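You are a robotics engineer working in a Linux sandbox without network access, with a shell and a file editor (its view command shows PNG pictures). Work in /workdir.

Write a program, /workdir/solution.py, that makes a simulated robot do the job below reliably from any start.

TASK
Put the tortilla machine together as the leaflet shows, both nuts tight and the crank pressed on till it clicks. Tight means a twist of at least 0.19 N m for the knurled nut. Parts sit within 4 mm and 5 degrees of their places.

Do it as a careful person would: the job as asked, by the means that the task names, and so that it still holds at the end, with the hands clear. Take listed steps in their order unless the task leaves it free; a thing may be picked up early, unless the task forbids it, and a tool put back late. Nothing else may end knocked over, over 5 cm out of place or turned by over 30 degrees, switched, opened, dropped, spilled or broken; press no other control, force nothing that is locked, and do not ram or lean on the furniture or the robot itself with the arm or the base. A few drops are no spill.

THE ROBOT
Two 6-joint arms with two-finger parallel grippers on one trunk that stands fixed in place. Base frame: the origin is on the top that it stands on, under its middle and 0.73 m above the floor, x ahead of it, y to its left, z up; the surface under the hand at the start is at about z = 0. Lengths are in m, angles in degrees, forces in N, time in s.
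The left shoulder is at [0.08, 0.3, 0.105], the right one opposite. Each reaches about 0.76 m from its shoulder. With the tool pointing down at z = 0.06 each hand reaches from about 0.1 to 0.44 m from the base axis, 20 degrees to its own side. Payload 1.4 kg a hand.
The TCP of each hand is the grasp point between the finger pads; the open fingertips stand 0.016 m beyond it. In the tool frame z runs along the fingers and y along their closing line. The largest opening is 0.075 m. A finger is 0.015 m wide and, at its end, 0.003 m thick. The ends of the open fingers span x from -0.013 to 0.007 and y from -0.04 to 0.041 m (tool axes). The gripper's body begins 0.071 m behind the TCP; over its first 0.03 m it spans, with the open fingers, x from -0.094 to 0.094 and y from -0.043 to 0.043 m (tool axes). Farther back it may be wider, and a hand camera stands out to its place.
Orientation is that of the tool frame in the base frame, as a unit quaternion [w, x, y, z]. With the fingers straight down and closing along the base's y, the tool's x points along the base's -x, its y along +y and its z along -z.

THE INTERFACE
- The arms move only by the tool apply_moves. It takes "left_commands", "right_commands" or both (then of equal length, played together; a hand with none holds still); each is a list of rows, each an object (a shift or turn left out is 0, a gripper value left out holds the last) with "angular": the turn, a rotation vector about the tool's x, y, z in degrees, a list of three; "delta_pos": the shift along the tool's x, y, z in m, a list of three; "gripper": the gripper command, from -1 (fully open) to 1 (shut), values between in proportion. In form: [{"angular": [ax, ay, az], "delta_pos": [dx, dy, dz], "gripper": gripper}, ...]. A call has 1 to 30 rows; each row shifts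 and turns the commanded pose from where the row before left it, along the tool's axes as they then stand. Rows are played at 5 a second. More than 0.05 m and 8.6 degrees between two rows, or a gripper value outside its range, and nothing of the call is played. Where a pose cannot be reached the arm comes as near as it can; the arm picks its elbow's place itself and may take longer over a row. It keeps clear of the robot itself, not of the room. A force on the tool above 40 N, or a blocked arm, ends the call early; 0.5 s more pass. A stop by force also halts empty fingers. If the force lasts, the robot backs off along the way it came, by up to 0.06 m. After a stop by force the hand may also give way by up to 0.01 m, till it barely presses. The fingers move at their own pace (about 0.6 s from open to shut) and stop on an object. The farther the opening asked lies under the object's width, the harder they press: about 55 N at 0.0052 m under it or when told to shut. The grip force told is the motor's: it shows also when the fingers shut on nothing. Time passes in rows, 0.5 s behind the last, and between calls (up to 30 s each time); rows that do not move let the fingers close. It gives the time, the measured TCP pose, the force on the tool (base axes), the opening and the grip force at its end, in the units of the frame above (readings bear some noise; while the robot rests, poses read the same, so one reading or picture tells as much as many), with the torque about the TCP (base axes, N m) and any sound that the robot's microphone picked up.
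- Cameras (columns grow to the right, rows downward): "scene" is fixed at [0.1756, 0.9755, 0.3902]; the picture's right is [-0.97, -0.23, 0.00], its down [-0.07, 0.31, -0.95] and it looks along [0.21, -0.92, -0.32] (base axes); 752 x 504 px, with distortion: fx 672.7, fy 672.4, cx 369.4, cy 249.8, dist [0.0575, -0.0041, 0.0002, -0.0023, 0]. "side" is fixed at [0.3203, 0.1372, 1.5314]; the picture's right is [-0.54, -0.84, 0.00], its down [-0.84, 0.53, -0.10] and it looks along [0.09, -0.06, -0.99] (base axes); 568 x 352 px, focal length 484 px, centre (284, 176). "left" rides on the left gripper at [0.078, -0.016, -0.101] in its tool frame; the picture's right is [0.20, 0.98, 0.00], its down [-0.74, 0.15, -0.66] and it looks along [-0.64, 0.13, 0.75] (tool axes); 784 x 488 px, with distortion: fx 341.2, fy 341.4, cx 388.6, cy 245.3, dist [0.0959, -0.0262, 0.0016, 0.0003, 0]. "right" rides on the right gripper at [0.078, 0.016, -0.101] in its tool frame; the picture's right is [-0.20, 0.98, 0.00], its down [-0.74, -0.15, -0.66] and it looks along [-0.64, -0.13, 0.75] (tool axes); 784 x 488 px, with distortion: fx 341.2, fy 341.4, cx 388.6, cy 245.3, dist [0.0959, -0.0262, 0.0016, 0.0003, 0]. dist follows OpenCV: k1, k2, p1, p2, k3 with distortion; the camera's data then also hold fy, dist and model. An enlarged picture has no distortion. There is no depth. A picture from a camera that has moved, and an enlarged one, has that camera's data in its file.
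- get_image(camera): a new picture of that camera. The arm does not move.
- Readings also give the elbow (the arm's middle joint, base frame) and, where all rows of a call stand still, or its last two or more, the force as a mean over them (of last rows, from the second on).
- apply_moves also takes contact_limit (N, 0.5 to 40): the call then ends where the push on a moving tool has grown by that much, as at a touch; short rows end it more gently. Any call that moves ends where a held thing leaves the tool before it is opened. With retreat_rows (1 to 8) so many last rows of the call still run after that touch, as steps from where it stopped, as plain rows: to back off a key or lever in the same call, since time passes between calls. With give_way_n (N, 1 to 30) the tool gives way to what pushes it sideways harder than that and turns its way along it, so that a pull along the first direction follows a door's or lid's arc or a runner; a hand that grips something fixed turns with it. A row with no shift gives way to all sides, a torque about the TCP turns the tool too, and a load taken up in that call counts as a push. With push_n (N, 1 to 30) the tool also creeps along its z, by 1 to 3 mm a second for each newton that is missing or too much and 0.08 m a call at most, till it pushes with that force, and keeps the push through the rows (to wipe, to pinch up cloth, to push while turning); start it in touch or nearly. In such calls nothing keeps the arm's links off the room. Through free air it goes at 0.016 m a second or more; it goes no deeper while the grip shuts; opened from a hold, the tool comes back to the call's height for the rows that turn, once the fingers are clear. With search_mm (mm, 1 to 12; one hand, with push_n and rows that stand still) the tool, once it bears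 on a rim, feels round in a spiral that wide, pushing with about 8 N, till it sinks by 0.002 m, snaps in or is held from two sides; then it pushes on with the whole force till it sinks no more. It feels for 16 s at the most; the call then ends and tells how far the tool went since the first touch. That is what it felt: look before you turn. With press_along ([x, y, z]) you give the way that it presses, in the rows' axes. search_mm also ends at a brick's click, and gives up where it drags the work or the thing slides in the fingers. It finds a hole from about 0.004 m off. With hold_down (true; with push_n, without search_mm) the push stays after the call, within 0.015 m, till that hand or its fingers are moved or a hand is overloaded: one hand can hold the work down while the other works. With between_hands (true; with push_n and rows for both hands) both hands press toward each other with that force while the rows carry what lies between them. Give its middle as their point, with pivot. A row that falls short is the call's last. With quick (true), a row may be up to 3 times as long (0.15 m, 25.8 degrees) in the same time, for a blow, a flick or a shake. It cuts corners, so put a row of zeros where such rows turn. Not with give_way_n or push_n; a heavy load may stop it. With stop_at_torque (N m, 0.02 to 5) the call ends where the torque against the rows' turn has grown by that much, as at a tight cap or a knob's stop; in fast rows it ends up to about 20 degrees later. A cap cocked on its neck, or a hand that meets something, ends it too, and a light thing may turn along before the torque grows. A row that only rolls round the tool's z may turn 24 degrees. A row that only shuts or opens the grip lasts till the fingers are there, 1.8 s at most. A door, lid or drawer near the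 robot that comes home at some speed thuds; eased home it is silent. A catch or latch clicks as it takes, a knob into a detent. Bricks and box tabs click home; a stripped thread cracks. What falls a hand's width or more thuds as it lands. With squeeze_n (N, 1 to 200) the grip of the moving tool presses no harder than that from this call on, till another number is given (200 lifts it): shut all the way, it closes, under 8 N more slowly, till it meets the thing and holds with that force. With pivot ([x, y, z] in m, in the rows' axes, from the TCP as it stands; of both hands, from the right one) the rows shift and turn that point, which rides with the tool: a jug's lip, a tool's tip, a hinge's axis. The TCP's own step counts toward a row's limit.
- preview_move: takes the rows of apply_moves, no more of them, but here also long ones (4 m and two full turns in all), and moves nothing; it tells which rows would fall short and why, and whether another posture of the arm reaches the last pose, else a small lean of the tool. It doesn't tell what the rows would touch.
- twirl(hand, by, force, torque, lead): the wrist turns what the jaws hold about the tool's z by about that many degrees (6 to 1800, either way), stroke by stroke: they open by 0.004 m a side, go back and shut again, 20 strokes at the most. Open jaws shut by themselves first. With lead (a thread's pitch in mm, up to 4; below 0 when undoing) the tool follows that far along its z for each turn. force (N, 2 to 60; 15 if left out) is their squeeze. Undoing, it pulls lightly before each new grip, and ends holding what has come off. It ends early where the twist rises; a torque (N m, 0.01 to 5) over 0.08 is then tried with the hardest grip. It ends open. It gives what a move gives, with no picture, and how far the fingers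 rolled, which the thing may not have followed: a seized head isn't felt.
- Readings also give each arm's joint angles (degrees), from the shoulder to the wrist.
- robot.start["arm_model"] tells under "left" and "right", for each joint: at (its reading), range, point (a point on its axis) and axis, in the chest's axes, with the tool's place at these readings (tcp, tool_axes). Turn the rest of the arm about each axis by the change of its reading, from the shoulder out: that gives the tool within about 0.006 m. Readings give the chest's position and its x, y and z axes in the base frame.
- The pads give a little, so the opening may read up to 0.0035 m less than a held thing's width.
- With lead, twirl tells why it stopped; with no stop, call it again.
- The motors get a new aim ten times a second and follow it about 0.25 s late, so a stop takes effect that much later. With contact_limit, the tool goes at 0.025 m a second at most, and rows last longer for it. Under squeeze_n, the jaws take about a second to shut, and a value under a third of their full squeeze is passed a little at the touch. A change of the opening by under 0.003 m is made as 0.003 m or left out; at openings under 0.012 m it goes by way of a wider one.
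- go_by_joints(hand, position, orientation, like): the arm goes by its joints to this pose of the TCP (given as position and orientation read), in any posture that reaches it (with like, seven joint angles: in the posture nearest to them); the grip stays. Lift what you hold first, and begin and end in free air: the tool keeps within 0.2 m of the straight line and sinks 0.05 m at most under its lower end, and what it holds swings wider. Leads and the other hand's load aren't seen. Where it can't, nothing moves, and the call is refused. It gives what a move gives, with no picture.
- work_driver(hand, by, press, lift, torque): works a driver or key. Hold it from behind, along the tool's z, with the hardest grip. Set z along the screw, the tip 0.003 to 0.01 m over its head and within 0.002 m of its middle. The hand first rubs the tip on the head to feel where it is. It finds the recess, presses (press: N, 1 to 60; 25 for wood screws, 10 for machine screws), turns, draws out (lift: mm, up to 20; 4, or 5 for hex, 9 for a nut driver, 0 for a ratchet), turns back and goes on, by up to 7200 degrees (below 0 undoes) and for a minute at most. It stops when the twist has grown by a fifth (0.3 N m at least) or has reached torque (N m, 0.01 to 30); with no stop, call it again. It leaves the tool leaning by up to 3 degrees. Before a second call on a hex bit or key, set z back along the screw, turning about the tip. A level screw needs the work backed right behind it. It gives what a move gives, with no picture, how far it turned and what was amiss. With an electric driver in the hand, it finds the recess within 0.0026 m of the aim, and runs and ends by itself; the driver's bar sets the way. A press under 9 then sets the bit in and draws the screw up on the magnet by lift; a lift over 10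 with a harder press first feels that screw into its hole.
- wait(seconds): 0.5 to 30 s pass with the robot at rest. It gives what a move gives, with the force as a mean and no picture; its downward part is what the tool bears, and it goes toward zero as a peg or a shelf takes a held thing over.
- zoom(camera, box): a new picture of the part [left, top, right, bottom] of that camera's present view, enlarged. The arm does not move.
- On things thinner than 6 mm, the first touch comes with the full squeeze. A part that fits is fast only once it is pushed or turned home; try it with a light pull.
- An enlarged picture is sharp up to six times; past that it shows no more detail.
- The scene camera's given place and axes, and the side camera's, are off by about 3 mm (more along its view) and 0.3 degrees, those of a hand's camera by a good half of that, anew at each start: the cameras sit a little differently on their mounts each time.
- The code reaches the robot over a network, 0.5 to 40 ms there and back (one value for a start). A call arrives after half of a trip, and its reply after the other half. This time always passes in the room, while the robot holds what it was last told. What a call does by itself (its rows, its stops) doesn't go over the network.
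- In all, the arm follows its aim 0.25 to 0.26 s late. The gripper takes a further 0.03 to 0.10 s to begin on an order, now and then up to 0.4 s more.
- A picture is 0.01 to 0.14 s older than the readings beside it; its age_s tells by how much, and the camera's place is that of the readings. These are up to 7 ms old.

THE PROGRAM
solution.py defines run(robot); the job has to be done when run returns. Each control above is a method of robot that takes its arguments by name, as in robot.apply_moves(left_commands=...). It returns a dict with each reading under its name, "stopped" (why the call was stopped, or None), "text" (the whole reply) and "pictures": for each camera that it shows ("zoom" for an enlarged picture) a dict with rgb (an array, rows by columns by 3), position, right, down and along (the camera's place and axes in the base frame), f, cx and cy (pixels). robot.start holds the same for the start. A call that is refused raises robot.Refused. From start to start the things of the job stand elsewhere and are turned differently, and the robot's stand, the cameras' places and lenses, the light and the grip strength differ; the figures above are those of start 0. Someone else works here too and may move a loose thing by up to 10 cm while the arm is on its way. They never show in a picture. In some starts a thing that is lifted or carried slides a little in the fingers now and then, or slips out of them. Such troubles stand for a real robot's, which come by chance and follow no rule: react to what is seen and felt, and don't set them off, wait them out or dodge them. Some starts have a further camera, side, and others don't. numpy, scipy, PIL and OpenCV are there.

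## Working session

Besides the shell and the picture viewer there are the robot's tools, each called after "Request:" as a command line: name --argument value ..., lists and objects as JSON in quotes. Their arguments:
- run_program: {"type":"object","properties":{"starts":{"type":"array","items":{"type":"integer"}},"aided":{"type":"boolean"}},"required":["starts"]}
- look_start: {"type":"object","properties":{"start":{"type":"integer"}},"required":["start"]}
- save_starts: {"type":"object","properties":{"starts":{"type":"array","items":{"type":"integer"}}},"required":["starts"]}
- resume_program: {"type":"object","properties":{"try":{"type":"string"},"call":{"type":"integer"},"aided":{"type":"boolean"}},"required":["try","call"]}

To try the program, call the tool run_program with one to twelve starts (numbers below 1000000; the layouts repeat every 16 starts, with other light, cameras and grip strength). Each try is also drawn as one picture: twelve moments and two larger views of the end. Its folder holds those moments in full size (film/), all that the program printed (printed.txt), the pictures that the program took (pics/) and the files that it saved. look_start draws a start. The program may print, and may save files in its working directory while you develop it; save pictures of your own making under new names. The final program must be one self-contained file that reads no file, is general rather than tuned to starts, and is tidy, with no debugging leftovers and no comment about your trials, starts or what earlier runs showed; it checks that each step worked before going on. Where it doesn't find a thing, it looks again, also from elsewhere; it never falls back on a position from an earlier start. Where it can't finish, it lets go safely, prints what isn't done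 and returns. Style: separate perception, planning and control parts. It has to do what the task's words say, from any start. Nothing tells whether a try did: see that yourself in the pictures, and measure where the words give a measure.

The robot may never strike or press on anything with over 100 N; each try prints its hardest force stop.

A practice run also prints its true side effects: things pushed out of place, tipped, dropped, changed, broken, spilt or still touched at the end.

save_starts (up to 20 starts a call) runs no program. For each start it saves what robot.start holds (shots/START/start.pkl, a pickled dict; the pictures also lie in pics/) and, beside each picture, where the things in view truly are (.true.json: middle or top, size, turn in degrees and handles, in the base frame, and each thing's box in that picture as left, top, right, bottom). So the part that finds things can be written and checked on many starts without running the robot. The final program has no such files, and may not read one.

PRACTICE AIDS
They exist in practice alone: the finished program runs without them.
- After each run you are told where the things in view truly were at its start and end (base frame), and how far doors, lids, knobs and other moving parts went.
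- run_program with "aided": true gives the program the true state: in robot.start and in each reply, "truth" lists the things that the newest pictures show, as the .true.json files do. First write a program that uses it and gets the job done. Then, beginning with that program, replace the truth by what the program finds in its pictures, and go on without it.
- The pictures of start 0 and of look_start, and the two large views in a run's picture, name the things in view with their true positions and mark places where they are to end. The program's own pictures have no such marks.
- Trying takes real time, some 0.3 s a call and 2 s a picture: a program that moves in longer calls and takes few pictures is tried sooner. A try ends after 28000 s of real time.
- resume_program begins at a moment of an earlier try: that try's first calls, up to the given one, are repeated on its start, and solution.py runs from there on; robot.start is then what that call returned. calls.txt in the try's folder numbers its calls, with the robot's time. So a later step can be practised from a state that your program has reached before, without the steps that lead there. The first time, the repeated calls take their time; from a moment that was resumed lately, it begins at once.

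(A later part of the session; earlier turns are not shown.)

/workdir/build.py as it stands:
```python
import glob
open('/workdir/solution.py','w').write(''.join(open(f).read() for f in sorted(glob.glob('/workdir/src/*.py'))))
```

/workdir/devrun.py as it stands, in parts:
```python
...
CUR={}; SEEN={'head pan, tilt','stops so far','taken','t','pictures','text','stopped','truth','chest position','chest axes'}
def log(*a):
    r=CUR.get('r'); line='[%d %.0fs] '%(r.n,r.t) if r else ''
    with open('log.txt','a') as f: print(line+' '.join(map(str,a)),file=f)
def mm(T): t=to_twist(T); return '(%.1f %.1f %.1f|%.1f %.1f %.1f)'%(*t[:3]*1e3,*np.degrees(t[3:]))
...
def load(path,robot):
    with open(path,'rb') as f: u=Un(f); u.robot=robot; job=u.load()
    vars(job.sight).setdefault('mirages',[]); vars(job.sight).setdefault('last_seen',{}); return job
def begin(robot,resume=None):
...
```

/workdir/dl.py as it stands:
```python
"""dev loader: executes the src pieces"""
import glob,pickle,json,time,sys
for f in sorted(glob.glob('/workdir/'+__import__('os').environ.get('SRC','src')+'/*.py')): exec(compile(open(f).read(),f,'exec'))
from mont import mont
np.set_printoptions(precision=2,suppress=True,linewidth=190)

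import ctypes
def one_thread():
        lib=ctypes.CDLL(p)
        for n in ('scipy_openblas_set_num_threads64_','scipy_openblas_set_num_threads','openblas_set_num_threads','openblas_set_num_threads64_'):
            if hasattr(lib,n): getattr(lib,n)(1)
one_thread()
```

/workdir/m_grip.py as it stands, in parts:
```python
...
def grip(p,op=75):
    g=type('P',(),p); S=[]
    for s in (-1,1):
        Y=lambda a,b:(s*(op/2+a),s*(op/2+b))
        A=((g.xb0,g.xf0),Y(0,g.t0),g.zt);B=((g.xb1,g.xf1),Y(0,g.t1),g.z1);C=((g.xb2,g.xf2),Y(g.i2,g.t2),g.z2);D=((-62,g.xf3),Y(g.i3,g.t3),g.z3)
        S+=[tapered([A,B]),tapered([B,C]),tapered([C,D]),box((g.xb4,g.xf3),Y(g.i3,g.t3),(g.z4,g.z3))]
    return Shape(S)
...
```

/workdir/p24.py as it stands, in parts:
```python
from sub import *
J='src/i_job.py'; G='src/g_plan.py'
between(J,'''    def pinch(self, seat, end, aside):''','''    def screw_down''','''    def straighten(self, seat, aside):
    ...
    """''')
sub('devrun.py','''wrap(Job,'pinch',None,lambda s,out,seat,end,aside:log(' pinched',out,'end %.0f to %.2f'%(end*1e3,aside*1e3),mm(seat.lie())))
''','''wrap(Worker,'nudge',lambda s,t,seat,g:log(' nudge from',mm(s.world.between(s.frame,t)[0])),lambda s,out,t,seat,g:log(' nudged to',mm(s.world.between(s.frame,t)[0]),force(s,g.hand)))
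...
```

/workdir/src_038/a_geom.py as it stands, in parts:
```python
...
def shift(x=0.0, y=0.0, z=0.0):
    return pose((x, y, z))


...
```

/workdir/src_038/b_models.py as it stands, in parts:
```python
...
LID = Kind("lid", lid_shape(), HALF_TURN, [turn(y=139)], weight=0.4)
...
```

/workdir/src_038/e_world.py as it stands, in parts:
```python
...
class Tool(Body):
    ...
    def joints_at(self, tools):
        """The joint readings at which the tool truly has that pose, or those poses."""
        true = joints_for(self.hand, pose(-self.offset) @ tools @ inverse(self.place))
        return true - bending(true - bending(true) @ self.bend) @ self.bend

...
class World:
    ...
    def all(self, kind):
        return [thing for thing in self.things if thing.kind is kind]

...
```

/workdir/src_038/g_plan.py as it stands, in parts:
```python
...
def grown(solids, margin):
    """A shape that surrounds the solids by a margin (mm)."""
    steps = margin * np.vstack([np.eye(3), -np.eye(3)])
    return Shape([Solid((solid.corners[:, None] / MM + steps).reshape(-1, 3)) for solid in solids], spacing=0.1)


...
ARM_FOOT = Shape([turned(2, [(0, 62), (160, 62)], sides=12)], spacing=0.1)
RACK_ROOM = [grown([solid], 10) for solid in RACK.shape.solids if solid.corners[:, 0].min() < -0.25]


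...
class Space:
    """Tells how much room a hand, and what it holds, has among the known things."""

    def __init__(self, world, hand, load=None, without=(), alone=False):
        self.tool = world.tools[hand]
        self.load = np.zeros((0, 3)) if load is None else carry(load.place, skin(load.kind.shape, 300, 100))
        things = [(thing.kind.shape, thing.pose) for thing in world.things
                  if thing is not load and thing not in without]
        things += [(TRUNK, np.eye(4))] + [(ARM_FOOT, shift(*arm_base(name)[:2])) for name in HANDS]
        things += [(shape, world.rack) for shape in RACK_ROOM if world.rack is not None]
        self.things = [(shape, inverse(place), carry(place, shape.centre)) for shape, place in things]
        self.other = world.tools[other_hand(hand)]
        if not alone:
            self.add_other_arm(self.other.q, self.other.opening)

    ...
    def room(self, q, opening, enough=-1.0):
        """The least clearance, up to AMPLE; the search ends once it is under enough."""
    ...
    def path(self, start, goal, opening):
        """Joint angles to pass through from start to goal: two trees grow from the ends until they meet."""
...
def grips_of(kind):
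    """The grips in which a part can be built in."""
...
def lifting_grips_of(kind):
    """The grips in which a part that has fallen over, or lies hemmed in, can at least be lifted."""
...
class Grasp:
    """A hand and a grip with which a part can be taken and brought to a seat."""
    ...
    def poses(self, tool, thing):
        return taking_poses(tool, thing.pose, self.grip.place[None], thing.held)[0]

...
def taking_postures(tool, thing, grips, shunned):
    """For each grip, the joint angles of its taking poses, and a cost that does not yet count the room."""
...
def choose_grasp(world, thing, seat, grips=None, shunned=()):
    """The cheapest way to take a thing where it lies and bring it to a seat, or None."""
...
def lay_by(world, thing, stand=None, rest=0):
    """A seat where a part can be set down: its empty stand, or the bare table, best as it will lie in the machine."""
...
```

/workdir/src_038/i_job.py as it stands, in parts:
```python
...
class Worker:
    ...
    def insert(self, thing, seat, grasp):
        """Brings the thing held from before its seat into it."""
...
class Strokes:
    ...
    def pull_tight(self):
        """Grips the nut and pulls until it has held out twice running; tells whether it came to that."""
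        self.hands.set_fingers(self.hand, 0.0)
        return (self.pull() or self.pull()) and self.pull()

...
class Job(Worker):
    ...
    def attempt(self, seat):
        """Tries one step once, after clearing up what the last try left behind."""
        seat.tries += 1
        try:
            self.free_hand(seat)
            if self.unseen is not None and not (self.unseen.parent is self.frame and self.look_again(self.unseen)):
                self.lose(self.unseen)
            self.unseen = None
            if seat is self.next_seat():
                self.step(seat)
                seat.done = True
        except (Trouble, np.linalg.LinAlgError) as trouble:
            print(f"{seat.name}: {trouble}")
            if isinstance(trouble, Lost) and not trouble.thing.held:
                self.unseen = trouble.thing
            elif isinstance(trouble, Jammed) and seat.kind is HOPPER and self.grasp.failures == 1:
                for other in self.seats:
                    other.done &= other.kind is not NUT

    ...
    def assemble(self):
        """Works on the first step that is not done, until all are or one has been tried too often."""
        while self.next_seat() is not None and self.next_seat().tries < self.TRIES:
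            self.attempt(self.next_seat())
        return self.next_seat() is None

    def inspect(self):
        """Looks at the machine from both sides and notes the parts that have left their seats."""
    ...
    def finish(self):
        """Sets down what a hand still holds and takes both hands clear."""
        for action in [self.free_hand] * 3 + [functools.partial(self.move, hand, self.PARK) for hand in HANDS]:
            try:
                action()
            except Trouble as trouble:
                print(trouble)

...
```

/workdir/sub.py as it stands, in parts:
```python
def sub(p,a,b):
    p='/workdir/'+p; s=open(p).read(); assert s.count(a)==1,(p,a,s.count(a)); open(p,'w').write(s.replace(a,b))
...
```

```bash
cd /workdir && grep -n "survey" runs/038_start807/log.txt | cut -c1-400; awk -F'[][ ]' '$2>=399 && $2<=427' runs/038_start807/log.txt | cut -c1-220
```

```text
1:[38 49s] survey frame [ 1  1 -1] 0; whit [1 2 1] 0; blue [1 2 2] 0; bar [1 2 0] 0; bar [ 2  1 -1] 2; guard [2 2 0] 1; hopper [-1 -4  1] 0; lid [-1 -5  1] 12; slide [ 0 -1 -1] 1; nut [ 2  2 -1] 0; nut [ 1  2 -1] 1; crank [-3 -2  1] 1; board [1 1 0] 0; board [-3 -3  0] 0 rack [-13.  -6.]
2:[38 49s] == checkpoint survey cpu 61 mem 328
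[399 734s]  look r hopper merit 0.79  moved (-0.1 -0.3 -0.1|0.0 0.2 0.2) at (-0.6 -0.1 105.2|0.2 0.2 -179.9) s(0.2 0.3 0.3|0.3 0.4 0.2) fram 0.70/433
[399 734s] DONE hopper (-0.6 -0.1 105.2|0.2 0.2 -179.9)
[399 734s] == checkpoint hopper cpu 111 mem 328
[401 743s]  look r lid merit 0.06 NOT TAKEN moved (-0.0 -0.0 0.0|0.0 -0.0 0.0) at (173.3 -397.5 8.3|17.2 -0.2 158.6) s(2.5 2.5 0.6|0.3 0.2 1.0) -
[401 743s] PRINT lid: the lid is not where it was
[401 743s] FAILED lid 
[401 743s] == checkpoint lid cpu 113 mem 328
[401 743s] search [ 488. -368.    8.] ['lid']
[407 755s] searched; missing []
[407 755s] approach: no grasp
[407 755s] approach: no grasp
[407 755s] look again lid
[409 767s]  lookout True [50. -2. 95. 68. 75. 60.]
[410 767s]  look l lid merit 0.70  moved (-2.1 -0.4 -2.8|0.1 -0.6 1.1) at (235.6 -469.4 -2.6|-0.3 0.1 154.6) s(2.4 1.4 1.7|0.6 0.6 0.9) fram 0.71/1046
[412 774s]  lookout True [-10.  -2.  95.  68. 105.  60.]
[413 774s]  look r lid merit 0.75  moved (0.1 0.7 1.0|0.2 0.1 -1.1) at (235.3 -470.0 -1.6|-0.4 0.4 153.5) s(1.1 0.8 1.0|0.4 0.4 0.4) -
[413 774s] approach: no grasp
[413 774s] approach: no grasp
[413 774s] PRINT lid: the lid cannot be gripped where it seems to lie
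[413 774s] FAILED lid 
[413 774s] == checkpoint lid cpu 119 mem 328
[413 774s] search [ 550. -441.   -2.] ['lid']
[419 785s] searched; missing []
[419 785s] approach: no grasp
[419 785s] approach: no grasp
[419 785s] look again lid
[421 797s]  lookout True [50. -2. 95. 68. 75. 60.]
[422 797s]  look l lid merit 0.73  moved (-1.6 -0.8 -3.7|0.3 -0.2 0.7) at (236.4 -469.9 -3.2|-0.3 0.5 154.3) s(2.3 1.4 1.7|0.6 0.6 0.9) fram 0.69/1040
[424 805s]  lookout True [-10.  -2.  95.  68. 105.  60.]
[425 805s]  look r lid merit 0.75  moved (0.8 0.9 2.0|0.1 0.2 -0.7) at (235.3 -470.4 -1.2|-0.6 0.7 153.6) s(1.1 0.7 1.0|0.4 0.4 0.4) -
[425 805s] approach: no grasp
[425 805s] approach: no grasp
[425 805s] PRINT lid: the lid cannot be gripped where it seems to lie
[425 805s] FAILED lid 
[425 805s] == checkpoint lid cpu 127 mem 328
[425 805s] search [ 549. -442.   -1.] ['lid']
```

```bash
cd /workdir && grep -n "def rack_shape" -A16 src/b_models.py; grep -n "def lid_shape" -A8 src/b_models.py; cat > t80.py <<'E'
from devrun import *
import dl
job=load('runs/038_start807/st/425.pkl',None)
# rediscover lid position
job2=load('runs/038_start807/st/413.pkl',None)
w=job2.world
lid=w.all(LID)
print(lid)
for j in (job,job2):
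    for t in j.world.all(LID): print(mm(t.pose))
w=job2.world; lid=w.all(LID)[0]; seat=[s for s in job2.seats if s.kind is LID][0]
print('rack',mm(w.rack))
tool=w.tools['right']
for name,grips in (('grips',grips_of(LID)),('lift',lifting_grips_of(LID))):
    joints,costs=taking_postures(tool,lid,grips,())
    ok=np.flatnonzero(np.isfinite(costs)); print(name,len(grips),len(ok))
    sp=Space(w,'right',without=[lid],alone=True)
    res=[]
    for k in ok:
        rooms=[sp.room(q,grips[k].width+Grasp.SPARE) for q in joints[k]]
        res.append((min(rooms),k,rooms,costs[k]))
    res.sort(key=lambda r:-r[0])
    for r in res[:12]: print('%.1f'%(r[0]*1e3),r[1],np.round(np.array(r[2])*1e3,1),'%.1f'%r[3],mm(grips[r[1]].place),np.round(joints[r[1]][0]))
E
python t80.py
```

```text
107:def rack_shape():
108-    """The towel rack on the wall behind the table: four arms, two with cloths; origin under its hinge."""
109-    solids = []
110-    for z, bearing, cloth in ((250, 140, 55), (280, 175, None), (310, 215, 105), (340, 106, None)):
111-        arm = [turned(0, [(15, 5.5), (355, 5.5)], "steel", centre=(0, z), sides=12),
112-               turned(0, [(354, 5), (360, 9), (366, 9), (372, 4)], "black", centre=(0, z), sides=12)]
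113-        if cloth:
114-            arm.append(tapered([((80, 315), (-9, 9), z + 9), ((70, 325), (-28, 28), cloth)], outline=False))
115-        solids += [Solid(carry(turn(z=bearing), part.corners / MM), part.tone, part.outline) for part in arm]
116-    return Shape(solids, spacing=4 * MM)
117-
118-
119-def gripper_shape(opening):
120-    """The fingers and the slide behind them, in the tool's axes."""
121-    layers = (((-6, 5.8), (0, 2.95), 15.5), ((-27, 7.3), (0, 6.55), -12.1),
122-              ((-44.3, 7.2), (1.6, 14.6), -31.6), ((-62, 7.5), (2.3, 21.4), -48.5))
123-    solids = [box((-90, 10), (-44, 44), (-78, -52), outline=False)]
86:def lid_shape():
87-    return Shape([box((-38, 38), (-52, 52), (7.8, 12), "brown"),
88-                  chamfered((-33, 33), (-47.3, 47.3), 7.8, 0, 1.5, 1.5, "brown"),
89-                  turned(2, [(12, 9.85), (24, 9.85)], "brown"),
90-                  turned(2, [(24, 9.85), (28.3, 12.7), (33.2, 12.3), (34, 11)], "brown")], spacing=2 * MM)
91-
92-
93-def slide_shape():
94-    return Shape([box((-62, 62), (-60.5, 60.5), (0, 4), "white"), box((59, 62), (-57.5, 57.5), (4, 10.4), "white"),
[<dl.Body object at 0x7f7ffd0c7f50>]
(549.3 -441.6 -1.4|-0.4 0.7 152.6)
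(549.7 -441.3 -1.8|-0.3 0.5 152.6)
rack (805.6 -326.3 0.0|0.0 0.0 -0.1)
grips 468 121
-5.6 188 [-5.6  7.4 -4.6 -3.1] 1.3 (6.7 -2.2 32.8|-154.7 24.5 72.1) [ -9.  28. 102.   3. 115.  29.]
-10.2 153 [-10.2  -6.4  -4.9   9.3] 3.0 (3.3 -3.0 35.9|-47.2 -123.0 -22.0) [   1.   40.   94.   21.  135. -115.]
-11.2 122 [-10.2  -6.2  -8.7 -11.2] 1.3 (2.6 -3.6 35.9|-60.3 -118.3 -28.1) [  2.  50.  75.  44. 138. -96.]
-11.3 152 [ -0.4   4.5 -11.3 -11.2] 2.0 (2.4 -2.2 36.5|-50.7 -132.2 -18.5) [  -1.   40.   88.   33.  125. -113.]
-11.6 90 [ -6.8 -10.  -11.6  -6. ] 0.8 (1.3 -3.0 36.5|-78.4 -120.7 -28.5) [  0.  62.  46.  72. 129. -81.]
-12.0 121 [ -6.6  -7.1 -12.   -6.3] 0.8 (1.9 -2.7 36.5|-64.7 -127.0 -23.6) [ -0.  49.  71.  50. 128. -97.]
-13.0 220 [-13.   -0.7  12.  -10.5] 1.2 (7.0 -0.7 32.8|-160.7 8.4 74.9) [-12.  26. 106.  -3. 105.  18.]
-13.3 158 [ -1.1  -8.  -13.3  -4.4] 1.3 (6.1 -3.5 32.8|-147.5 39.5 68.8) [ -7.  32.  95.  13. 125.  42.]
-13.7 128 [ -9.4 -13.7  -3.7 -10.3] 1.3 (5.2 -4.7 32.8|-139.2 53.4 64.9) [ -6.  37.  84.  28. 132.  56.]
-14.7 59 [-14.7 -12.3 -11.7  -8.2] 6.9 (0.4 -2.0 37.0|-97.3 -120.2 -26.1) [ -2.  68.  29.  83. 119. -70.]
-16.1 96 [-16.1 -11.5  -2.4 -13.8] 1.3 (4.1 -5.7 32.8|-129.9 66.2 60.6) [ -5.  46.  69.  48. 137.  74.]
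-19.5 254 [-19.5  -8.4  12.  -17. ] 1.2 (7.0 0.7 32.8|160.7 8.4 -74.9) [-15.  25. 108.  -5.  93.   8.]
lift 618 121
-5.6 188 [-5.6  7.4 -4.6 -3.1] 1.3 (6.7 -2.2 32.8|-154.7 24.5 72.1) [ -9.  28. 102.   3. 115.  29.]
-10.2 153 [-10.2  -6.4  -4.9   9.3] 3.0 (3.3 -3.0 35.9|-47.2 -123.0 -22.0) [   1.   40.   94.   21.  135. -115.]
-11.2 122 [-10.2  -6.2  -8.7 -11.2] 1.3 (2.6 -3.6 35.9|-60.3 -118.3 -28.1) [  2.  50.  75.  44. 138. -96.]
-11.3 152 [ -0.4   4.5 -11.3 -11.2] 2.0 (2.4 -2.2 36.5|-50.7 -132.2 -18.5) [  -1.   40.   88.   33.  125. -113.]
-11.6 90 [ -6.8 -10.  -11.6  -6. ] 0.8 (1.3 -3.0 36.5|-78.4 -120.7 -28.5) [  0.  62.  46.  72. 129. -81.]
-12.0 121 [ -6.6  -7.1 -12.   -6.3] 0.8 (1.9 -2.7 36.5|-64.7 -127.0 -23.6) [ -0.  49.  71.  50. 128. -97.]
-13.0 220 [-13.   -0.7  12.  -10.5] 1.2 (7.0 -0.7 32.8|-160.7 8.4 74.9) [-12.  26. 106.  -3. 105.  18.]
-13.3 158 [ -1.1  -8.  -13.3  -4.4] 1.3 (6.1 -3.5 32.8|-147.5 39.5 68.8) [ -7.  32.  95.  13. 125.  42.]
-13.7 128 [ -9.4 -13.7  -3.7 -10.3] 1.3 (5.2 -4.7 32.8|-139.2 53.4 64.9) [ -6.  37.  84.  28. 132.  56.]
-14.7 59 [-14.7 -12.3 -11.7  -8.2] 6.9 (0.4 -2.0 37.0|-97.3 -120.2 -26.1) [ -2.  68.  29.  83. 119. -70.]
-16.1 96 [-16.1 -11.5  -2.4 -13.8] 1.3 (4.1 -5.7 32.8|-129.9 66.2 60.6) [ -5.  46.  69.  48. 137.  74.]
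-19.5 254 [-19.5  -8.4  12.  -17. ] 1.2 (7.0 0.7 32.8|160.7 8.4 -74.9) [-15.  25. 108.  -5.  93.   8.]
```

```bash
cd /workdir && cat > t80.py <<'E'
from devrun import *
import dl
job2=load('runs/038_start807/st/413.pkl',None)
w=job2.world; lid=w.all(LID)[0]; seat=[s for s in job2.seats if s.kind is LID][0]
tool=w.tools['right']
base=[solid for solid in RACK.shape.solids if solid.corners[:, 0].min() < -0.25]
for margin in (10,5,0.01,None):
    dl.RACK_ROOM[:]=[grown([s],margin) for s in base] if margin else []
    t=time.time()
    g=choose_grasp(w,lid,seat); print(margin,'seat',g and (g.hand,g.cost,mm(g.grip.place)),time.time()-t)
    g=choose_grasp(w,lid,lay_by(w,lid)); print(margin,'layby',g and (g.hand,g.cost,mm(g.grip.place)),time.time()-t)
    grips=grips_of(LID)
    joints,costs=taking_postures(tool,lid,grips,())
    ok=np.flatnonzero(np.isfinite(costs))
    sp=Space(w,'right',without=[lid],alone=True)
    res=[]
    for k in ok:
        rooms=[sp.room(q,grips[k].width+Grasp.SPARE) for q in joints[k]]
        res.append((min(rooms),k,rooms,costs[k]))
    res.sort(key=lambda r:-r[0])
    for r in res[:4]: print('%.1f'%(r[0]*1e3),r[1],np.round(np.array(r[2])*1e3,1),'%.1f'%r[3],mm(grips[r[1]].place),np.round(joints[r[1]][0]))
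E
python t80.py; grep -n "LIMITS\|def slack" -A3 src/c_kin.py | head -30
```

```text
10 seat None 0.2508721351623535
10 layby None 0.6093592643737793
-5.6 188 [-5.6  7.4 -4.6 -3.1] 1.3 (6.7 -2.2 32.8|-154.7 24.5 72.1) [ -9.  28. 102.   3. 115.  29.]
-10.2 153 [-10.2  -6.4  -4.9   9.3] 3.0 (3.3 -3.0 35.9|-47.2 -123.0 -22.0) [   1.   40.   94.   21.  135. -115.]
-11.2 122 [-10.2  -6.2  -8.7 -11.2] 1.3 (2.6 -3.6 35.9|-60.3 -118.3 -28.1) [  2.  50.  75.  44. 138. -96.]
-11.3 152 [ -0.4   4.5 -11.3 -11.2] 2.0 (2.4 -2.2 36.5|-50.7 -132.2 -18.5) [  -1.   40.   88.   33.  125. -113.]
5 seat None 0.06154346466064453
5 layby None 0.4219818115234375
-1.5 188 [-1.5 11.5 -1.1  1. ] 1.3 (6.7 -2.2 32.8|-154.7 24.5 72.1) [ -9.  28. 102.   3. 115.  29.]
-7.8 152 [-0.4  8.3 -7.8 -7.6] 2.0 (2.4 -2.2 36.5|-50.7 -132.2 -18.5) [  -1.   40.   88.   33.  125. -113.]
-8.1 90 [-2.7 -6.5 -8.1 -2.5] 0.8 (1.3 -3.0 36.5|-78.4 -120.7 -28.5) [  0.  62.  46.  72. 129. -81.]
-8.5 121 [-3.  -3.3 -8.5 -2.7] 0.8 (1.9 -2.7 36.5|-64.7 -127.0 -23.6) [ -0.  49.  71.  50. 128. -97.]
0.01 seat None 0.06032085418701172
0.01 layby ('right', np.float64(8.735360438296295), '(6.7 -2.2 32.8|-154.7 24.5 72.1)') 0.4730536937713623
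2.4 188 [ 2.6 12.   2.4  5. ] 1.3 (6.7 -2.2 32.8|-154.7 24.5 72.1) [ -9.  28. 102.   3. 115.  29.]
-3.7 90 [ 1.3 -2.6 -3.7  1.1] 0.8 (1.3 -3.0 36.5|-78.4 -120.7 -28.5) [  0.  62.  46.  72. 129. -81.]
-4.3 152 [-0.4 11.8 -4.3 -3.3] 2.0 (2.4 -2.2 36.5|-50.7 -132.2 -18.5) [  -1.   40.   88.   33.  125. -113.]
-4.9 220 [-4.9  7.5 12.  -2.4] 1.2 (7.0 -0.7 32.8|-160.7 8.4 74.9) [-12.  26. 106.  -3. 105.  18.]
None seat ('right', np.float64(4.0742357597515975), '(5.5 3.2 34.0|154.8 41.5 -56.3)') 0.13540434837341309
None layby ('right', np.float64(4.079080295435599), '(5.5 3.2 34.0|154.8 41.5 -56.3)') 0.6594750881195068
12.0 7 [12. 12. 12. 12.] 6.4 (0.0 -4.4 35.9|-116.4 116.4 20.5) [-14.  60.  33.  83. 109. 109.]
12.0 8 [12. 12. 12. 12.] 4.6 (0.0 -3.3 36.5|-122.0 122.0 10.7) [-17.  58.  37.  80.  99. 104.]
12.0 9 [12. 12. 12. 12.] 2.9 (0.0 -2.0 37.0|-127.3 127.3 0.0) [-21.  62.  31.  84.  89. 101.]
12.0 10 [12. 12. 12. 12.] 1.8 (0.0 -0.7 37.2|122.0 -122.0 10.7) [-24.  63.  31.  84.  79.  98.]
7:LIMITS = np.array([[-148, 148], [-88, 118], [2, 175], [-88, 88], [2, 178], [-118, 118]], float)
8-COMPLIANCE = np.array([0.72, 0.72, 0.72, 5.7, 5.7, 5.7])  # degrees per N m
9-UPPER_ARM, FOREARM, WRIST, TOOL = 0.264, (0.245, 0.06), 0.074, (0.044, 0.0, 0.1663)
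10-
--
61:def slack(q):
62-    """Degrees left to the nearest joint limit."""
63:    return np.nan_to_num(np.minimum(q - LIMITS[:, 0], LIMITS[:, 1] - q).min(axis=-1), nan=-99.0)
64-
65-
66-def joint_twists(hand, q):
```

```bash
cd /workdir && python crop.py 038_start807 410:0,0,784,488:o 413:0,0,784,488:o 2>&1 | tail -2; cat crop.py | head -20
```

```text
"""crop.py run call:x0,y0,x1,y1[:o] ... (coordinates as in the overlay; o = overlay instead of raw)"""
import sys,cv2,numpy as np,glob,os
def pictures(run):
    calls=[l.split() for l in open('/workdir/runs/%s/calls.txt'%run)]; ns=[int(c[0]) for c in calls if c[3]=='get_image']
    fs=sorted((f for f in glob.glob('/workdir/runs/%s/pics/*.png'%run) if not os.path.basename(f).startswith('000')),key=lambda f:int(os.path.basename(f).split('_')[0]))
    return dict(zip(ns[-len(fs):],fs))
ims=[]; box=None
for a in sys.argv[1:]:
    if '_start' in a or a=='rp': run=a; continue
    f,*b=a.split(':')
    if b and ',' in b[0]: box=list(map(int,b[0].split(',')))
    x0,y0,x1,y1=box
    im=(cv2.imread('runs/%s/ov/%04d.jpg'%(run,int(f))) if 'o' in b else cv2.imread(pictures(run)[int(f)])[::-1,::-1])[y0:y1,x0:x1]
    s=min(500/im.shape[1],400/im.shape[0]); im=cv2.resize(im,None,fx=s,fy=s,interpolation=cv2.INTER_CUBIC); cv2.putText(im,f,(5,20),0,0.6,(255,0,255),2); ims.append(im)
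H,W=max(i.shape[0] for i in ims),max(i.shape[1] for i in ims); ims=[np.pad(i,((0,H-i.shape[0]),(0,W-i.shape[1]),(0,0))) for i in ims]
while len(ims)>3 and len(ims)%3: ims.append(ims[0]*0)
cv2.imwrite('v/a.jpg',np.vstack([np.hstack(ims[i:i+3]) for i in range(0,len(ims),3)]))
```

```bash
cd /workdir; for d in runs/038_* runs/034_start118 runs/034_start126; do echo $d $(stat -c %y $d/pics/000_scene.png 2>/dev/null | cut -c12-19) $(stat -c %y $d/film.png | cut -c12-19) $(ls -t $d/pics | tail -1) $(stat -c %y $d/st/$(ls -tr $d/st 2>/dev/null| head -1) 2>/dev/null | cut -c12-19) $(stat -c %y $d/log.txt 2>/dev/null | cut -c12-19); done; sed -n 1,60p src/e_world.py | grep -n "rack" ; grep -n "rack" src/e_world.py; awk -F'[][ ]' '$2>=500 && $2<=552' runs/038_start812/log.txt | cut -c1-200; awk -F'[][ ]' '$2>=495 && $2<=530' runs/038_start810/log.txt | cut -c1-200
```

```text
runs/038_start125 00:00:00 00:00:00 548_right.png 07:58:13 08:22:03
runs/038_start803 00:00:00 00:00:00 598_right.png 07:57:52 08:24:37
runs/038_start806 00:00:00 00:00:00 680_right.png 07:57:27 08:27:50
runs/038_start807 00:00:00 00:00:00 535_right.png 07:57:24 08:22:11
runs/038_start808 00:00:00 00:00:00 882_right.png 07:57:37 08:39:15
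runs/038_start809 00:00:00 00:00:00 569_right.png 07:57:54 08:23:56
runs/038_start810 00:00:00 00:00:00 619_right.png 07:57:52 08:25:43
runs/038_start812 00:00:00 00:00:00 599_right.png 07:57:47 08:24:47
runs/038_start813 00:00:00 00:00:00 593_right.png 07:57:57 08:24:09
runs/034_start118 00:00:00 00:00:00 655_right.png
runs/034_start126 00:00:00 00:00:00 576_right.png
78:        self.cov, self.bodies, self.things, self.rack = np.zeros((0, 0)), [], [], None
[504 872s]  look l slide merit 0.59  moved (1.4 -4.0 0.2|-0.1 -0.1 -0.8) at (-3.9 -2.2 12.0|-0.1 -0.1 -0.2) s(0.3 0.3 0.2|0.2 0.2 0.3) hopp 0.75/1588
[504 872s] DONE slide (-3.9 -2.2 12.0|-0.1 -0.1 -0.2)
[504 872s] == checkpoint slide cpu 132 mem 328
[507 884s]  look r crank merit 0.67  moved (-4.1 0.4 2.0|0.8 3.4 -1.3) at (-7.2 -384.7 16.0|0.9 -2.4 -1.5) s(1.3 1.1 1.0|0.6 0.7 0.5) -
[509 885s]  look r crank merit 0.71  moved (-0.3 -0.4 0.5|-0.3 0.7 0.1) at (-7.6 -385.1 16.5|0.6 -1.6 -1.4) s(1.3 1.1 0.8|0.5 0.6 0.4) -
[511 887s]  look r crank merit 0.67  moved (0.1 -0.1 0.0|0.0 0.2 0.0) at (-7.5 -385.2 16.5|0.6 -1.4 -1.4) s(1.3 1.1 0.7|0.4 0.5 0.3) -
[511 887s] approach crank right c2.3 rel0.0 w4.8 (19.5 -22.8 10.0|0.0 180.0 0.0) 
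[513 889s]  fingers r 0.0 -> 4.3 F 55.2
[515 891s]  look r crank merit 0.83  moved (-0.6 -0.2 2.1|-0.2 0.8 0.3) at (-7.4 -384.3 48.0|0.6 -0.3 -0.9) s(1.7 1.6 0.9|0.8 0.8 0.5) -
[517 898s]  look r crank merit 0.82  moved (-1.1 0.5 -3.0|-0.6 0.3 0.0) at (18.2 -117.4 74.4|-0.3 -14.8 0.5) s(0.3 0.2 0.5|0.6 0.6 0.3) bear 0.82/804
[523 906s]  look r crank merit 0.78  moved (-1.8 1.6 -0.7|0.2 -0.2 0.0) at (23.3 -102.7 78.8|0.2 -15.2 0.2) s(0.3 0.2 0.5|0.6 0.6 0.3) bear 0.82/783
[526 910s]  look r crank merit 0.80  moved (1.2 -1.2 -0.2|-0.0 0.0 -0.1) at (23.8 -104.2 79.4|-0.0 -14.9 0.3) s(0.3 0.2 0.5|0.5 0.6 0.3) bear 0.85/730
[530 914s]  lower 17.0->-1.0: 0.7 [-2. -2. -1.]
[532 915s]  look r crank merit 0.77  moved (-0.8 0.3 -0.6|-0.3 -0.1 -0.0) at (24.0 -87.4 79.0|0.0 -15.4 0.0) s(0.3 0.2 0.4|0.5 0.6 0.3) nut 0.83/664
[540 924s] SOUND ['heard: snap']
[540 924s] STOP apply_moves stopped in row 2 (right hand): the arm was blocked; the commanded pose is now the measured one
[540 924s] KEY heard snap
[540 924s] KEY stopped in row 2 (right hand) the arm was blocked; the commanded pose is now the measured one
[541 925s]  pressed (23.9 -85.6 79.4|-0.4 -15.1 -0.1)
[544 928s]  look r crank merit 0.75  moved (0.4 -1.4 0.7|0.6 1.4 -0.2) at (24.6 -86.9 79.0|0.3 91.4 -0.6) s(0.5 0.3 0.6|0.6 0.6 0.4) nut 0.86/480
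[544 928s] DONE crank (24.6 -86.9 79.0|0.3 91.4 -0.6)
[544 928s] == checkpoint crank cpu 139 mem 328
[550 947s]  final white roller True (-0.0 0.5 -0.1|0.3 0.0 -0.1)
[550 947s]  final blue roller True (-1.0 1.2 1.1|0.3 0.0 0.4)
[550 947s]  final bearing bar True (-0.9 -0.8 0.5|-0.3 0.3 0.1)
[550 947s]  final bearing bar True (-0.2 -0.4 0.4|0.3 0.2 -0.2)
[550 947s]  final nut True (-0.3 0.1 0.7|0.6 0.5 0.0)
[550 947s]  final nut True (-0.2 0.2 0.7|-0.2 0.2 0.0)
[550 947s]  final gear guard True (-0.4 -0.2 0.8|-1.6 -0.0 0.1)
[550 947s]  final hopper True (-0.4 -1.9 0.3|-0.2 -0.5 -0.6)
[550 947s]  final lid True (-0.4 -2.8 -0.4|-0.1 0.1 -0.5)
[550 947s]  final slide True (-0.9 -1.6 0.3|0.2 0.3 -0.0)
[550 947s]  final crank True (0.3 -1.2 -1.4|0.3 92.1 -0.5)
[552 953s] UNDONE []
[497 932s]  look l slide merit 0.72  moved (1.9 -0.4 0.0|-1.0 -1.9 -0.2) at (-46.7 0.3 12.5|0.2 -0.5 0.6) s(0.4 0.3 0.3|0.3 0.3 0.3) hopp 0.68/1886
[499 934s]  look l slide merit 0.69  moved (0.4 -0.1 0.0|0.0 -0.1 -0.1) at (-46.3 0.2 12.6|0.2 -0.7 0.5) s(0.3 0.2 0.2|0.2 0.2 0.2) hopp 0.71/1482
[499 934s] approach slide left c2.6 rel0.0 w0.0 (-72.8 -0.6 28.3|112.6 99.4 24.5) 
[515 952s]  look l slide merit 0.68  moved (-3.4 -1.8 0.1|0.1 0.0 -0.7) at (-6.5 -1.6 11.9|0.1 0.0 -0.2) s(0.5 0.4 0.2|0.2 0.2 0.3) hopp 0.60/1923
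[515 952s] PRINT slide: the slide is not yet at its stop
[515 952s] FAILED slide (-6.5 -1.6 11.9|0.1 0.0 -0.2)
[515 952s] == checkpoint slide cpu 146 mem 327
[517 955s]  look l slide merit 0.73  moved (1.6 -0.1 0.1|-0.1 -0.1 0.1) at (-4.8 -1.7 12.0|0.1 -0.1 -0.2) s(0.3 0.3 0.2|0.2 0.2 0.2) hopp 0.63/2105
[519 957s]  look l slide merit 0.67  moved (1.9 2.7 1.5|0.9 -0.4 0.6) at (-2.9 1.0 13.6|0.9 -0.5 0.4) s(0.5 0.6 0.6|0.4 0.4 0.3) hopp 0.60/1536
[519 957s] approach slide left c2.7 rel0.0 w0.0 (-72.8 -0.6 28.3|112.6 99.4 24.5) 
[527 966s]  look l slide merit 0.72  moved (0.2 -5.1 0.4|-0.3 -0.6 -1.8) at (-2.7 -4.1 12.2|-0.3 -0.6 -1.4) s(0.3 0.4 0.3|0.3 0.3 0.3) hopp 0.60/2126
[527 966s] DONE slide (-2.7 -4.1 12.2|-0.3 -0.6 -1.4)
[527 966s] == checkpoint slide cpu 149 mem 327
[530 977s]  look r crank merit 0.77  moved (2.2 0.0 -0.2|-0.4 0.3 -0.0) at (-18.7 -323.8 17.4|-1.6 0.6 -10.7) s(0.9 0.9 0.5|0.3 0.3 0.4) -
```

```bash
cd /workdir && sed -n 70,84p src/e_world.py && cat > p25.py <<'E'
from sub import sub
sub('src/g_plan.py','''        things += [(shape, world.rack) for shape in RACK_ROOM if world.rack is not None]
''','''        if world.rack is not None:
            things += [(shape, shift(x=world.brush, z=world.brush) @ world.rack if soft else world.rack)
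                       for shape, soft in RACK_ROOM]
''')
sub('src/g_plan.py','''RACK_ROOM = [grown([solid], 10) for solid in RACK.shape.solids if solid.corners[:, 0].min() < -0.25]
''','''RACK_ROOM = [(grown([solid], 10), np.ptp(solid.corners[:, 2]) > 0.1)
             for solid in RACK.shape.solids if solid.corners[:, 0].min() < -0.25]
''')
sub('src/g_plan.py','''    """Tells how much room a hand, and what it holds, has among the known things."""
''','''    """Tells how much room a hand, and what it holds, has among the known things.

    The cloths on the rack yield, so they count as hanging back by as much as the hand may brush them.
    """
''')
sub('src/e_world.py','''        self.cov, self.bodies, self.things, self.rack = np.zeros((0, 0)), [], [], None
''','''        self.cov, self.bodies, self.things, self.rack, self.brush = np.zeros((0, 0)), [], [], None, 0.0
''')
sub('src/i_job.py','''        seat.tries += 1
        try:
''','''        seat.tries += 1
        self.world.brush = np.clip(seat.tries - 2, 0, 4) * 10 * MM
        try:
''')
sub('src/i_job.py','''        """Tries one step once, after clearing up what the last try left behind."""
''','''        """Tries one step once, after clearing up what the last try left behind; late tries may brush the cloths."""
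''')
sub('src/i_job.py','''until it has held out twice running;''','''until it has held out twice;''')
sub('devrun.py',"vars(job.sight).setdefault('mirages',[]);","vars(job.world).setdefault('brush',0.0); vars(job.sight).setdefault('mirages',[]);")
E
python p25.py && cat > t80.py <<'E'
from devrun import *
import dl
job2=load('runs/038_start807/st/413.pkl',None)
w=job2.world; lid=w.all(LID)[0]; seat=[s for s in job2.seats if s.kind is LID][0]
print([s for _,s in dl.RACK_ROOM])
for b in (0,10,20,30,40):
    w.brush=b*MM
    t=time.time()
    g=choose_grasp(w,lid,seat); print(b,'seat',g and (g.hand,g.cost,mm(g.grip.place)),time.time()-t)
    g=choose_grasp(w,lid,lay_by(w,lid)); print(b,'layby',g and (g.hand,g.cost,mm(g.grip.place)),time.time()-t)
    if g:
        tool=w.tools[g.hand]; q=tool.joints_at(g.poses(tool,lid)[2])
        try: print(len(Space(w,g.hand).path(job2.PARK,q,g.opening)),time.time()-t)
        except Trouble as e: print(e)
E
python t80.py
```

```text
class World:
    """A Kalman filter over both arms, their cameras and all things found."""

    FLOOR = spread(0.15, 0.15, 0.15, 0.12, 0.12, 0.12)

    def __init__(self, start):
        self.cov, self.bodies, self.things, self.rack = np.zeros((0, 0)), [], [], None
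        self.tools, self.cameras, self.told_mounts = {}, {}, {}
        for hand in HANDS:
            tool = Tool(hand, self.extend, start)
            mount = inverse(read_pose(start, hand)) @ camera_pose(start["pictures"][hand])
            self.tools[hand], self.told_mounts[hand] = tool, mount
            self.cameras[hand] = Body(self.extend(spread(1.5, 1.5, 2, 0.2, 0.2, 0.2)), mount, tool)
[np.False_, np.False_, np.True_, np.False_, np.False_, np.False_, np.False_, np.True_]
0 seat None 0.23488926887512207
0 layby None 0.567835807800293
10 seat None 0.057398319244384766
10 layby None 0.398618221282959
20 seat None 0.05653500556945801
20 layby None 0.4051802158355713
30 seat ('right', np.float64(6.219749029922641), '(7.0 -0.7 32.8|-160.7 8.4 74.9)') 0.06411504745483398
30 layby ('right', np.float64(6.225502223255512), '(7.0 -0.7 32.8|-160.7 8.4 74.9)') 0.40645289421081543
1 0.47362565994262695
40 seat ('right', np.float64(5.671265282471049), '(7.0 0.7 32.8|160.7 8.4 -74.9)') 0.06990885734558105
40 layby ('right', np.float64(5.677389282547086), '(7.0 0.7 32.8|160.7 8.4 -74.9)') 0.4413604736328125
1 0.49236011505126953
```

```bash
cd /workdir && python - <<'E'
from sub import sub
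sub('src/i_job.py','np.clip(seat.tries - 2, 0, 4) * 10 * MM','np.clip(seat.tries - 2, 0, 3) * 15 * MM')
E
cat > solution.py <<'E'
import sys; sys.path.insert(0,'/workdir')
from devrun import *
@guarded
def run(robot):
    job=begin(robot,('038_start807',413)); CUR['limit']=1900
    if job.assemble(): job.inspect()
    job.finish(); log('UNDONE',[s.name for s in job.seats if not s.done])
E
grep -n "^41[23] " runs/038_start807/calls.txt
```

```text
412:412 774.5 s apply_moves
413:413 774.5 s get_image
```

Request:
resume_program --try "038_start807" --call 413 --aided true

```text
start 807: the program ran to its end; ended at 1013 s after 147 calls; force stops 0; side effects: none; picture: runs/039_start807/film.png
truly, at the start (base frame, m): tortilla machine frame middle [0.325, 0.045, 0.062], turned -90.0 degrees; white roller middle [0.375, 0.353, 0.035], turned -180.0 degrees; blue roller middle [0.295, 0.364, 0.035], turned -180.0 degrees; bearing bar middle [0.44, 0.24, 0.022], turned -90.0 degrees; bearing bar middle [0.44, 0.188, 0.022], turned -90.0 degrees; gear guard middle [0.469, 0.385, 0.058], turned 0.0 degrees; dough hopper middle [0.474, -0.188, 0.034], turned -101.0 degrees; hopper lid middle [0.502, -0.361, 0.024], turned -110.0 degrees; tortilla slide middle [0.351, -0.158, 0.023], turned -101.0 degrees; knurled nut middle [0.464, 0.287, 0.016], turned -69.0 degrees; knurled nut middle [0.289, 0.2, 0.016], turned -90.0 degrees; machine crank middle [0.324, -0.314, 0.018], turned -11.0 degrees; parts board middle [0.38, 0.315, 0.02], turned -90.0 degrees; parts board middle [0.393, -0.242, 0.004], turned -101.0 degrees; tortilla machine leaflet middle [0.621, 0.288, 0.133], turned -90.0 degrees; glass cloth middle [0.665, -0.192, 0.151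], its own corners [[0.763, -0.255, 0.049], [0.587, -0.117, 0.047], [0.576, -0.129, 0.05], [0.745, -0.27, 0.05]], 13% lying open
truly, at the end (base frame, m): tortilla machine frame middle [0.325, 0.045, 0.062], turned -90.0 degrees; white roller middle [0.349, 0.028, 0.08], turned 180.0 degrees; blue roller middle [0.301, 0.038, 0.08], turned -180.0 degrees; bearing bar middle [0.325, -0.036, 0.099], turned -90.0 degrees; bearing bar middle [0.325, 0.1, 0.099], turned -90.0 degrees; gear guard middle [0.324, 0.123, 0.062], turned -90.0 degrees; dough hopper middle [0.324, 0.033, 0.131], turned -90.0 degrees; hopper lid middle [0.323, 0.032, 0.168], turned -90.0 degrees; tortilla slide middle [0.321, 0.032, 0.027], turned -90.0 degrees; knurled nut middle [0.325, -0.035, 0.12], turned 99.0 degrees; knurled nut middle [0.325, 0.101, 0.12], turned -85.0 degrees; parts board middle [0.38, 0.315, 0.02], turned -90.0 degrees; parts board middle [0.393, -0.242, 0.004], turned -101.0 degrees; tortilla machine leaflet middle [0.621, 0.288, 0.133], turned -90.0 degrees; pot cloth middle [0.656, -0.434, 0.222], its own corners [[0.739, -0.352, 0.134], [0.563, -0.482, 0.12], [0.57, -0.512, 0.143], [0.751, -0.377, 0.127]], 14% lying open; second towel arm middle [0.657, -0.306, 0.28], turned to 77.0 degrees (shut 0.0, open 122.0)
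truly, parts that move: second towel arm turns from 0 (shut) to 122 (open) degrees: 77 at the start, 77 to 77 on the way, 77 at the end; third towel arm turns from 0 (shut) to 122 (open) degrees: 117 at the start, 117 to 117 on the way, 117 at the end; lowest towel arm turns from 0 (shut) to 122 (open) degrees: 42 at the start, 42 to 42 on the way, 42 at the end
lid: the lid cannot be gripped where it seems to lie
```

```bash
cd /workdir; grep -E "DONE|SOUND|final|PRINT" runs/039_start807/log.txt | cut -c1-160; python build.py && python tidy.py; wc -l solution.py; python -c "import ast;ast.parse(open('solution.py').read())"; grep -nE "open\(|pickle|truth|/workdir" solution.py
```

```text
[425 803s] PRINT lid: the lid cannot be gripped where it seems to lie
[456 860s] DONE lid (-0.1 -1.0 150.1|-0.3 0.2 -179.8)
[511 937s] DONE slide (-5.2 -2.7 11.9|0.0 0.2 0.0)
[546 985s] SOUND ['heard: snap']
[552 990s] DONE crank (24.5 -85.0 78.9|0.1 90.5 -0.3)
[558 1007s]  final white roller True (0.3 -0.2 0.3|0.3 0.0 0.2)
[558 1007s]  final blue roller True (-1.1 0.8 0.4|-0.1 0.0 -0.1)
[558 1007s]  final bearing bar True (-0.4 -1.2 0.0|-0.4 0.3 0.4)
[558 1007s]  final bearing bar True (-0.0 -1.2 0.2|-0.1 -0.2 0.5)
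[558 1007s]  final nut True (0.0 0.2 0.6|0.7 0.1 0.0)
[558 1007s]  final nut True (-0.2 0.2 0.2|-0.2 -0.1 0.0)
[558 1007s]  final gear guard True (-1.7 0.3 1.5|0.4 0.4 0.2)
[558 1007s]  final hopper True (-0.9 -0.3 0.6|0.2 -0.5 0.3)
[558 1007s]  final lid True (0.6 -2.7 -1.3|0.0 0.2 0.1)
[558 1007s]  final slide True (-1.3 -1.0 -0.0|0.5 0.4 0.1)
[558 1007s]  final crank True (0.7 1.1 -0.7|-0.1 90.5 -0.3)
[560 1013s] UNDONE []
once only: []
attrs never read set()
lines >120: 0 >130: 0 max 120
[]
2731 solution.py
```

```bash
cd /workdir && cp solution.py sol_built_040.py && rm -rf src_040 && cp -r src src_040
```

```text
(no output)
```

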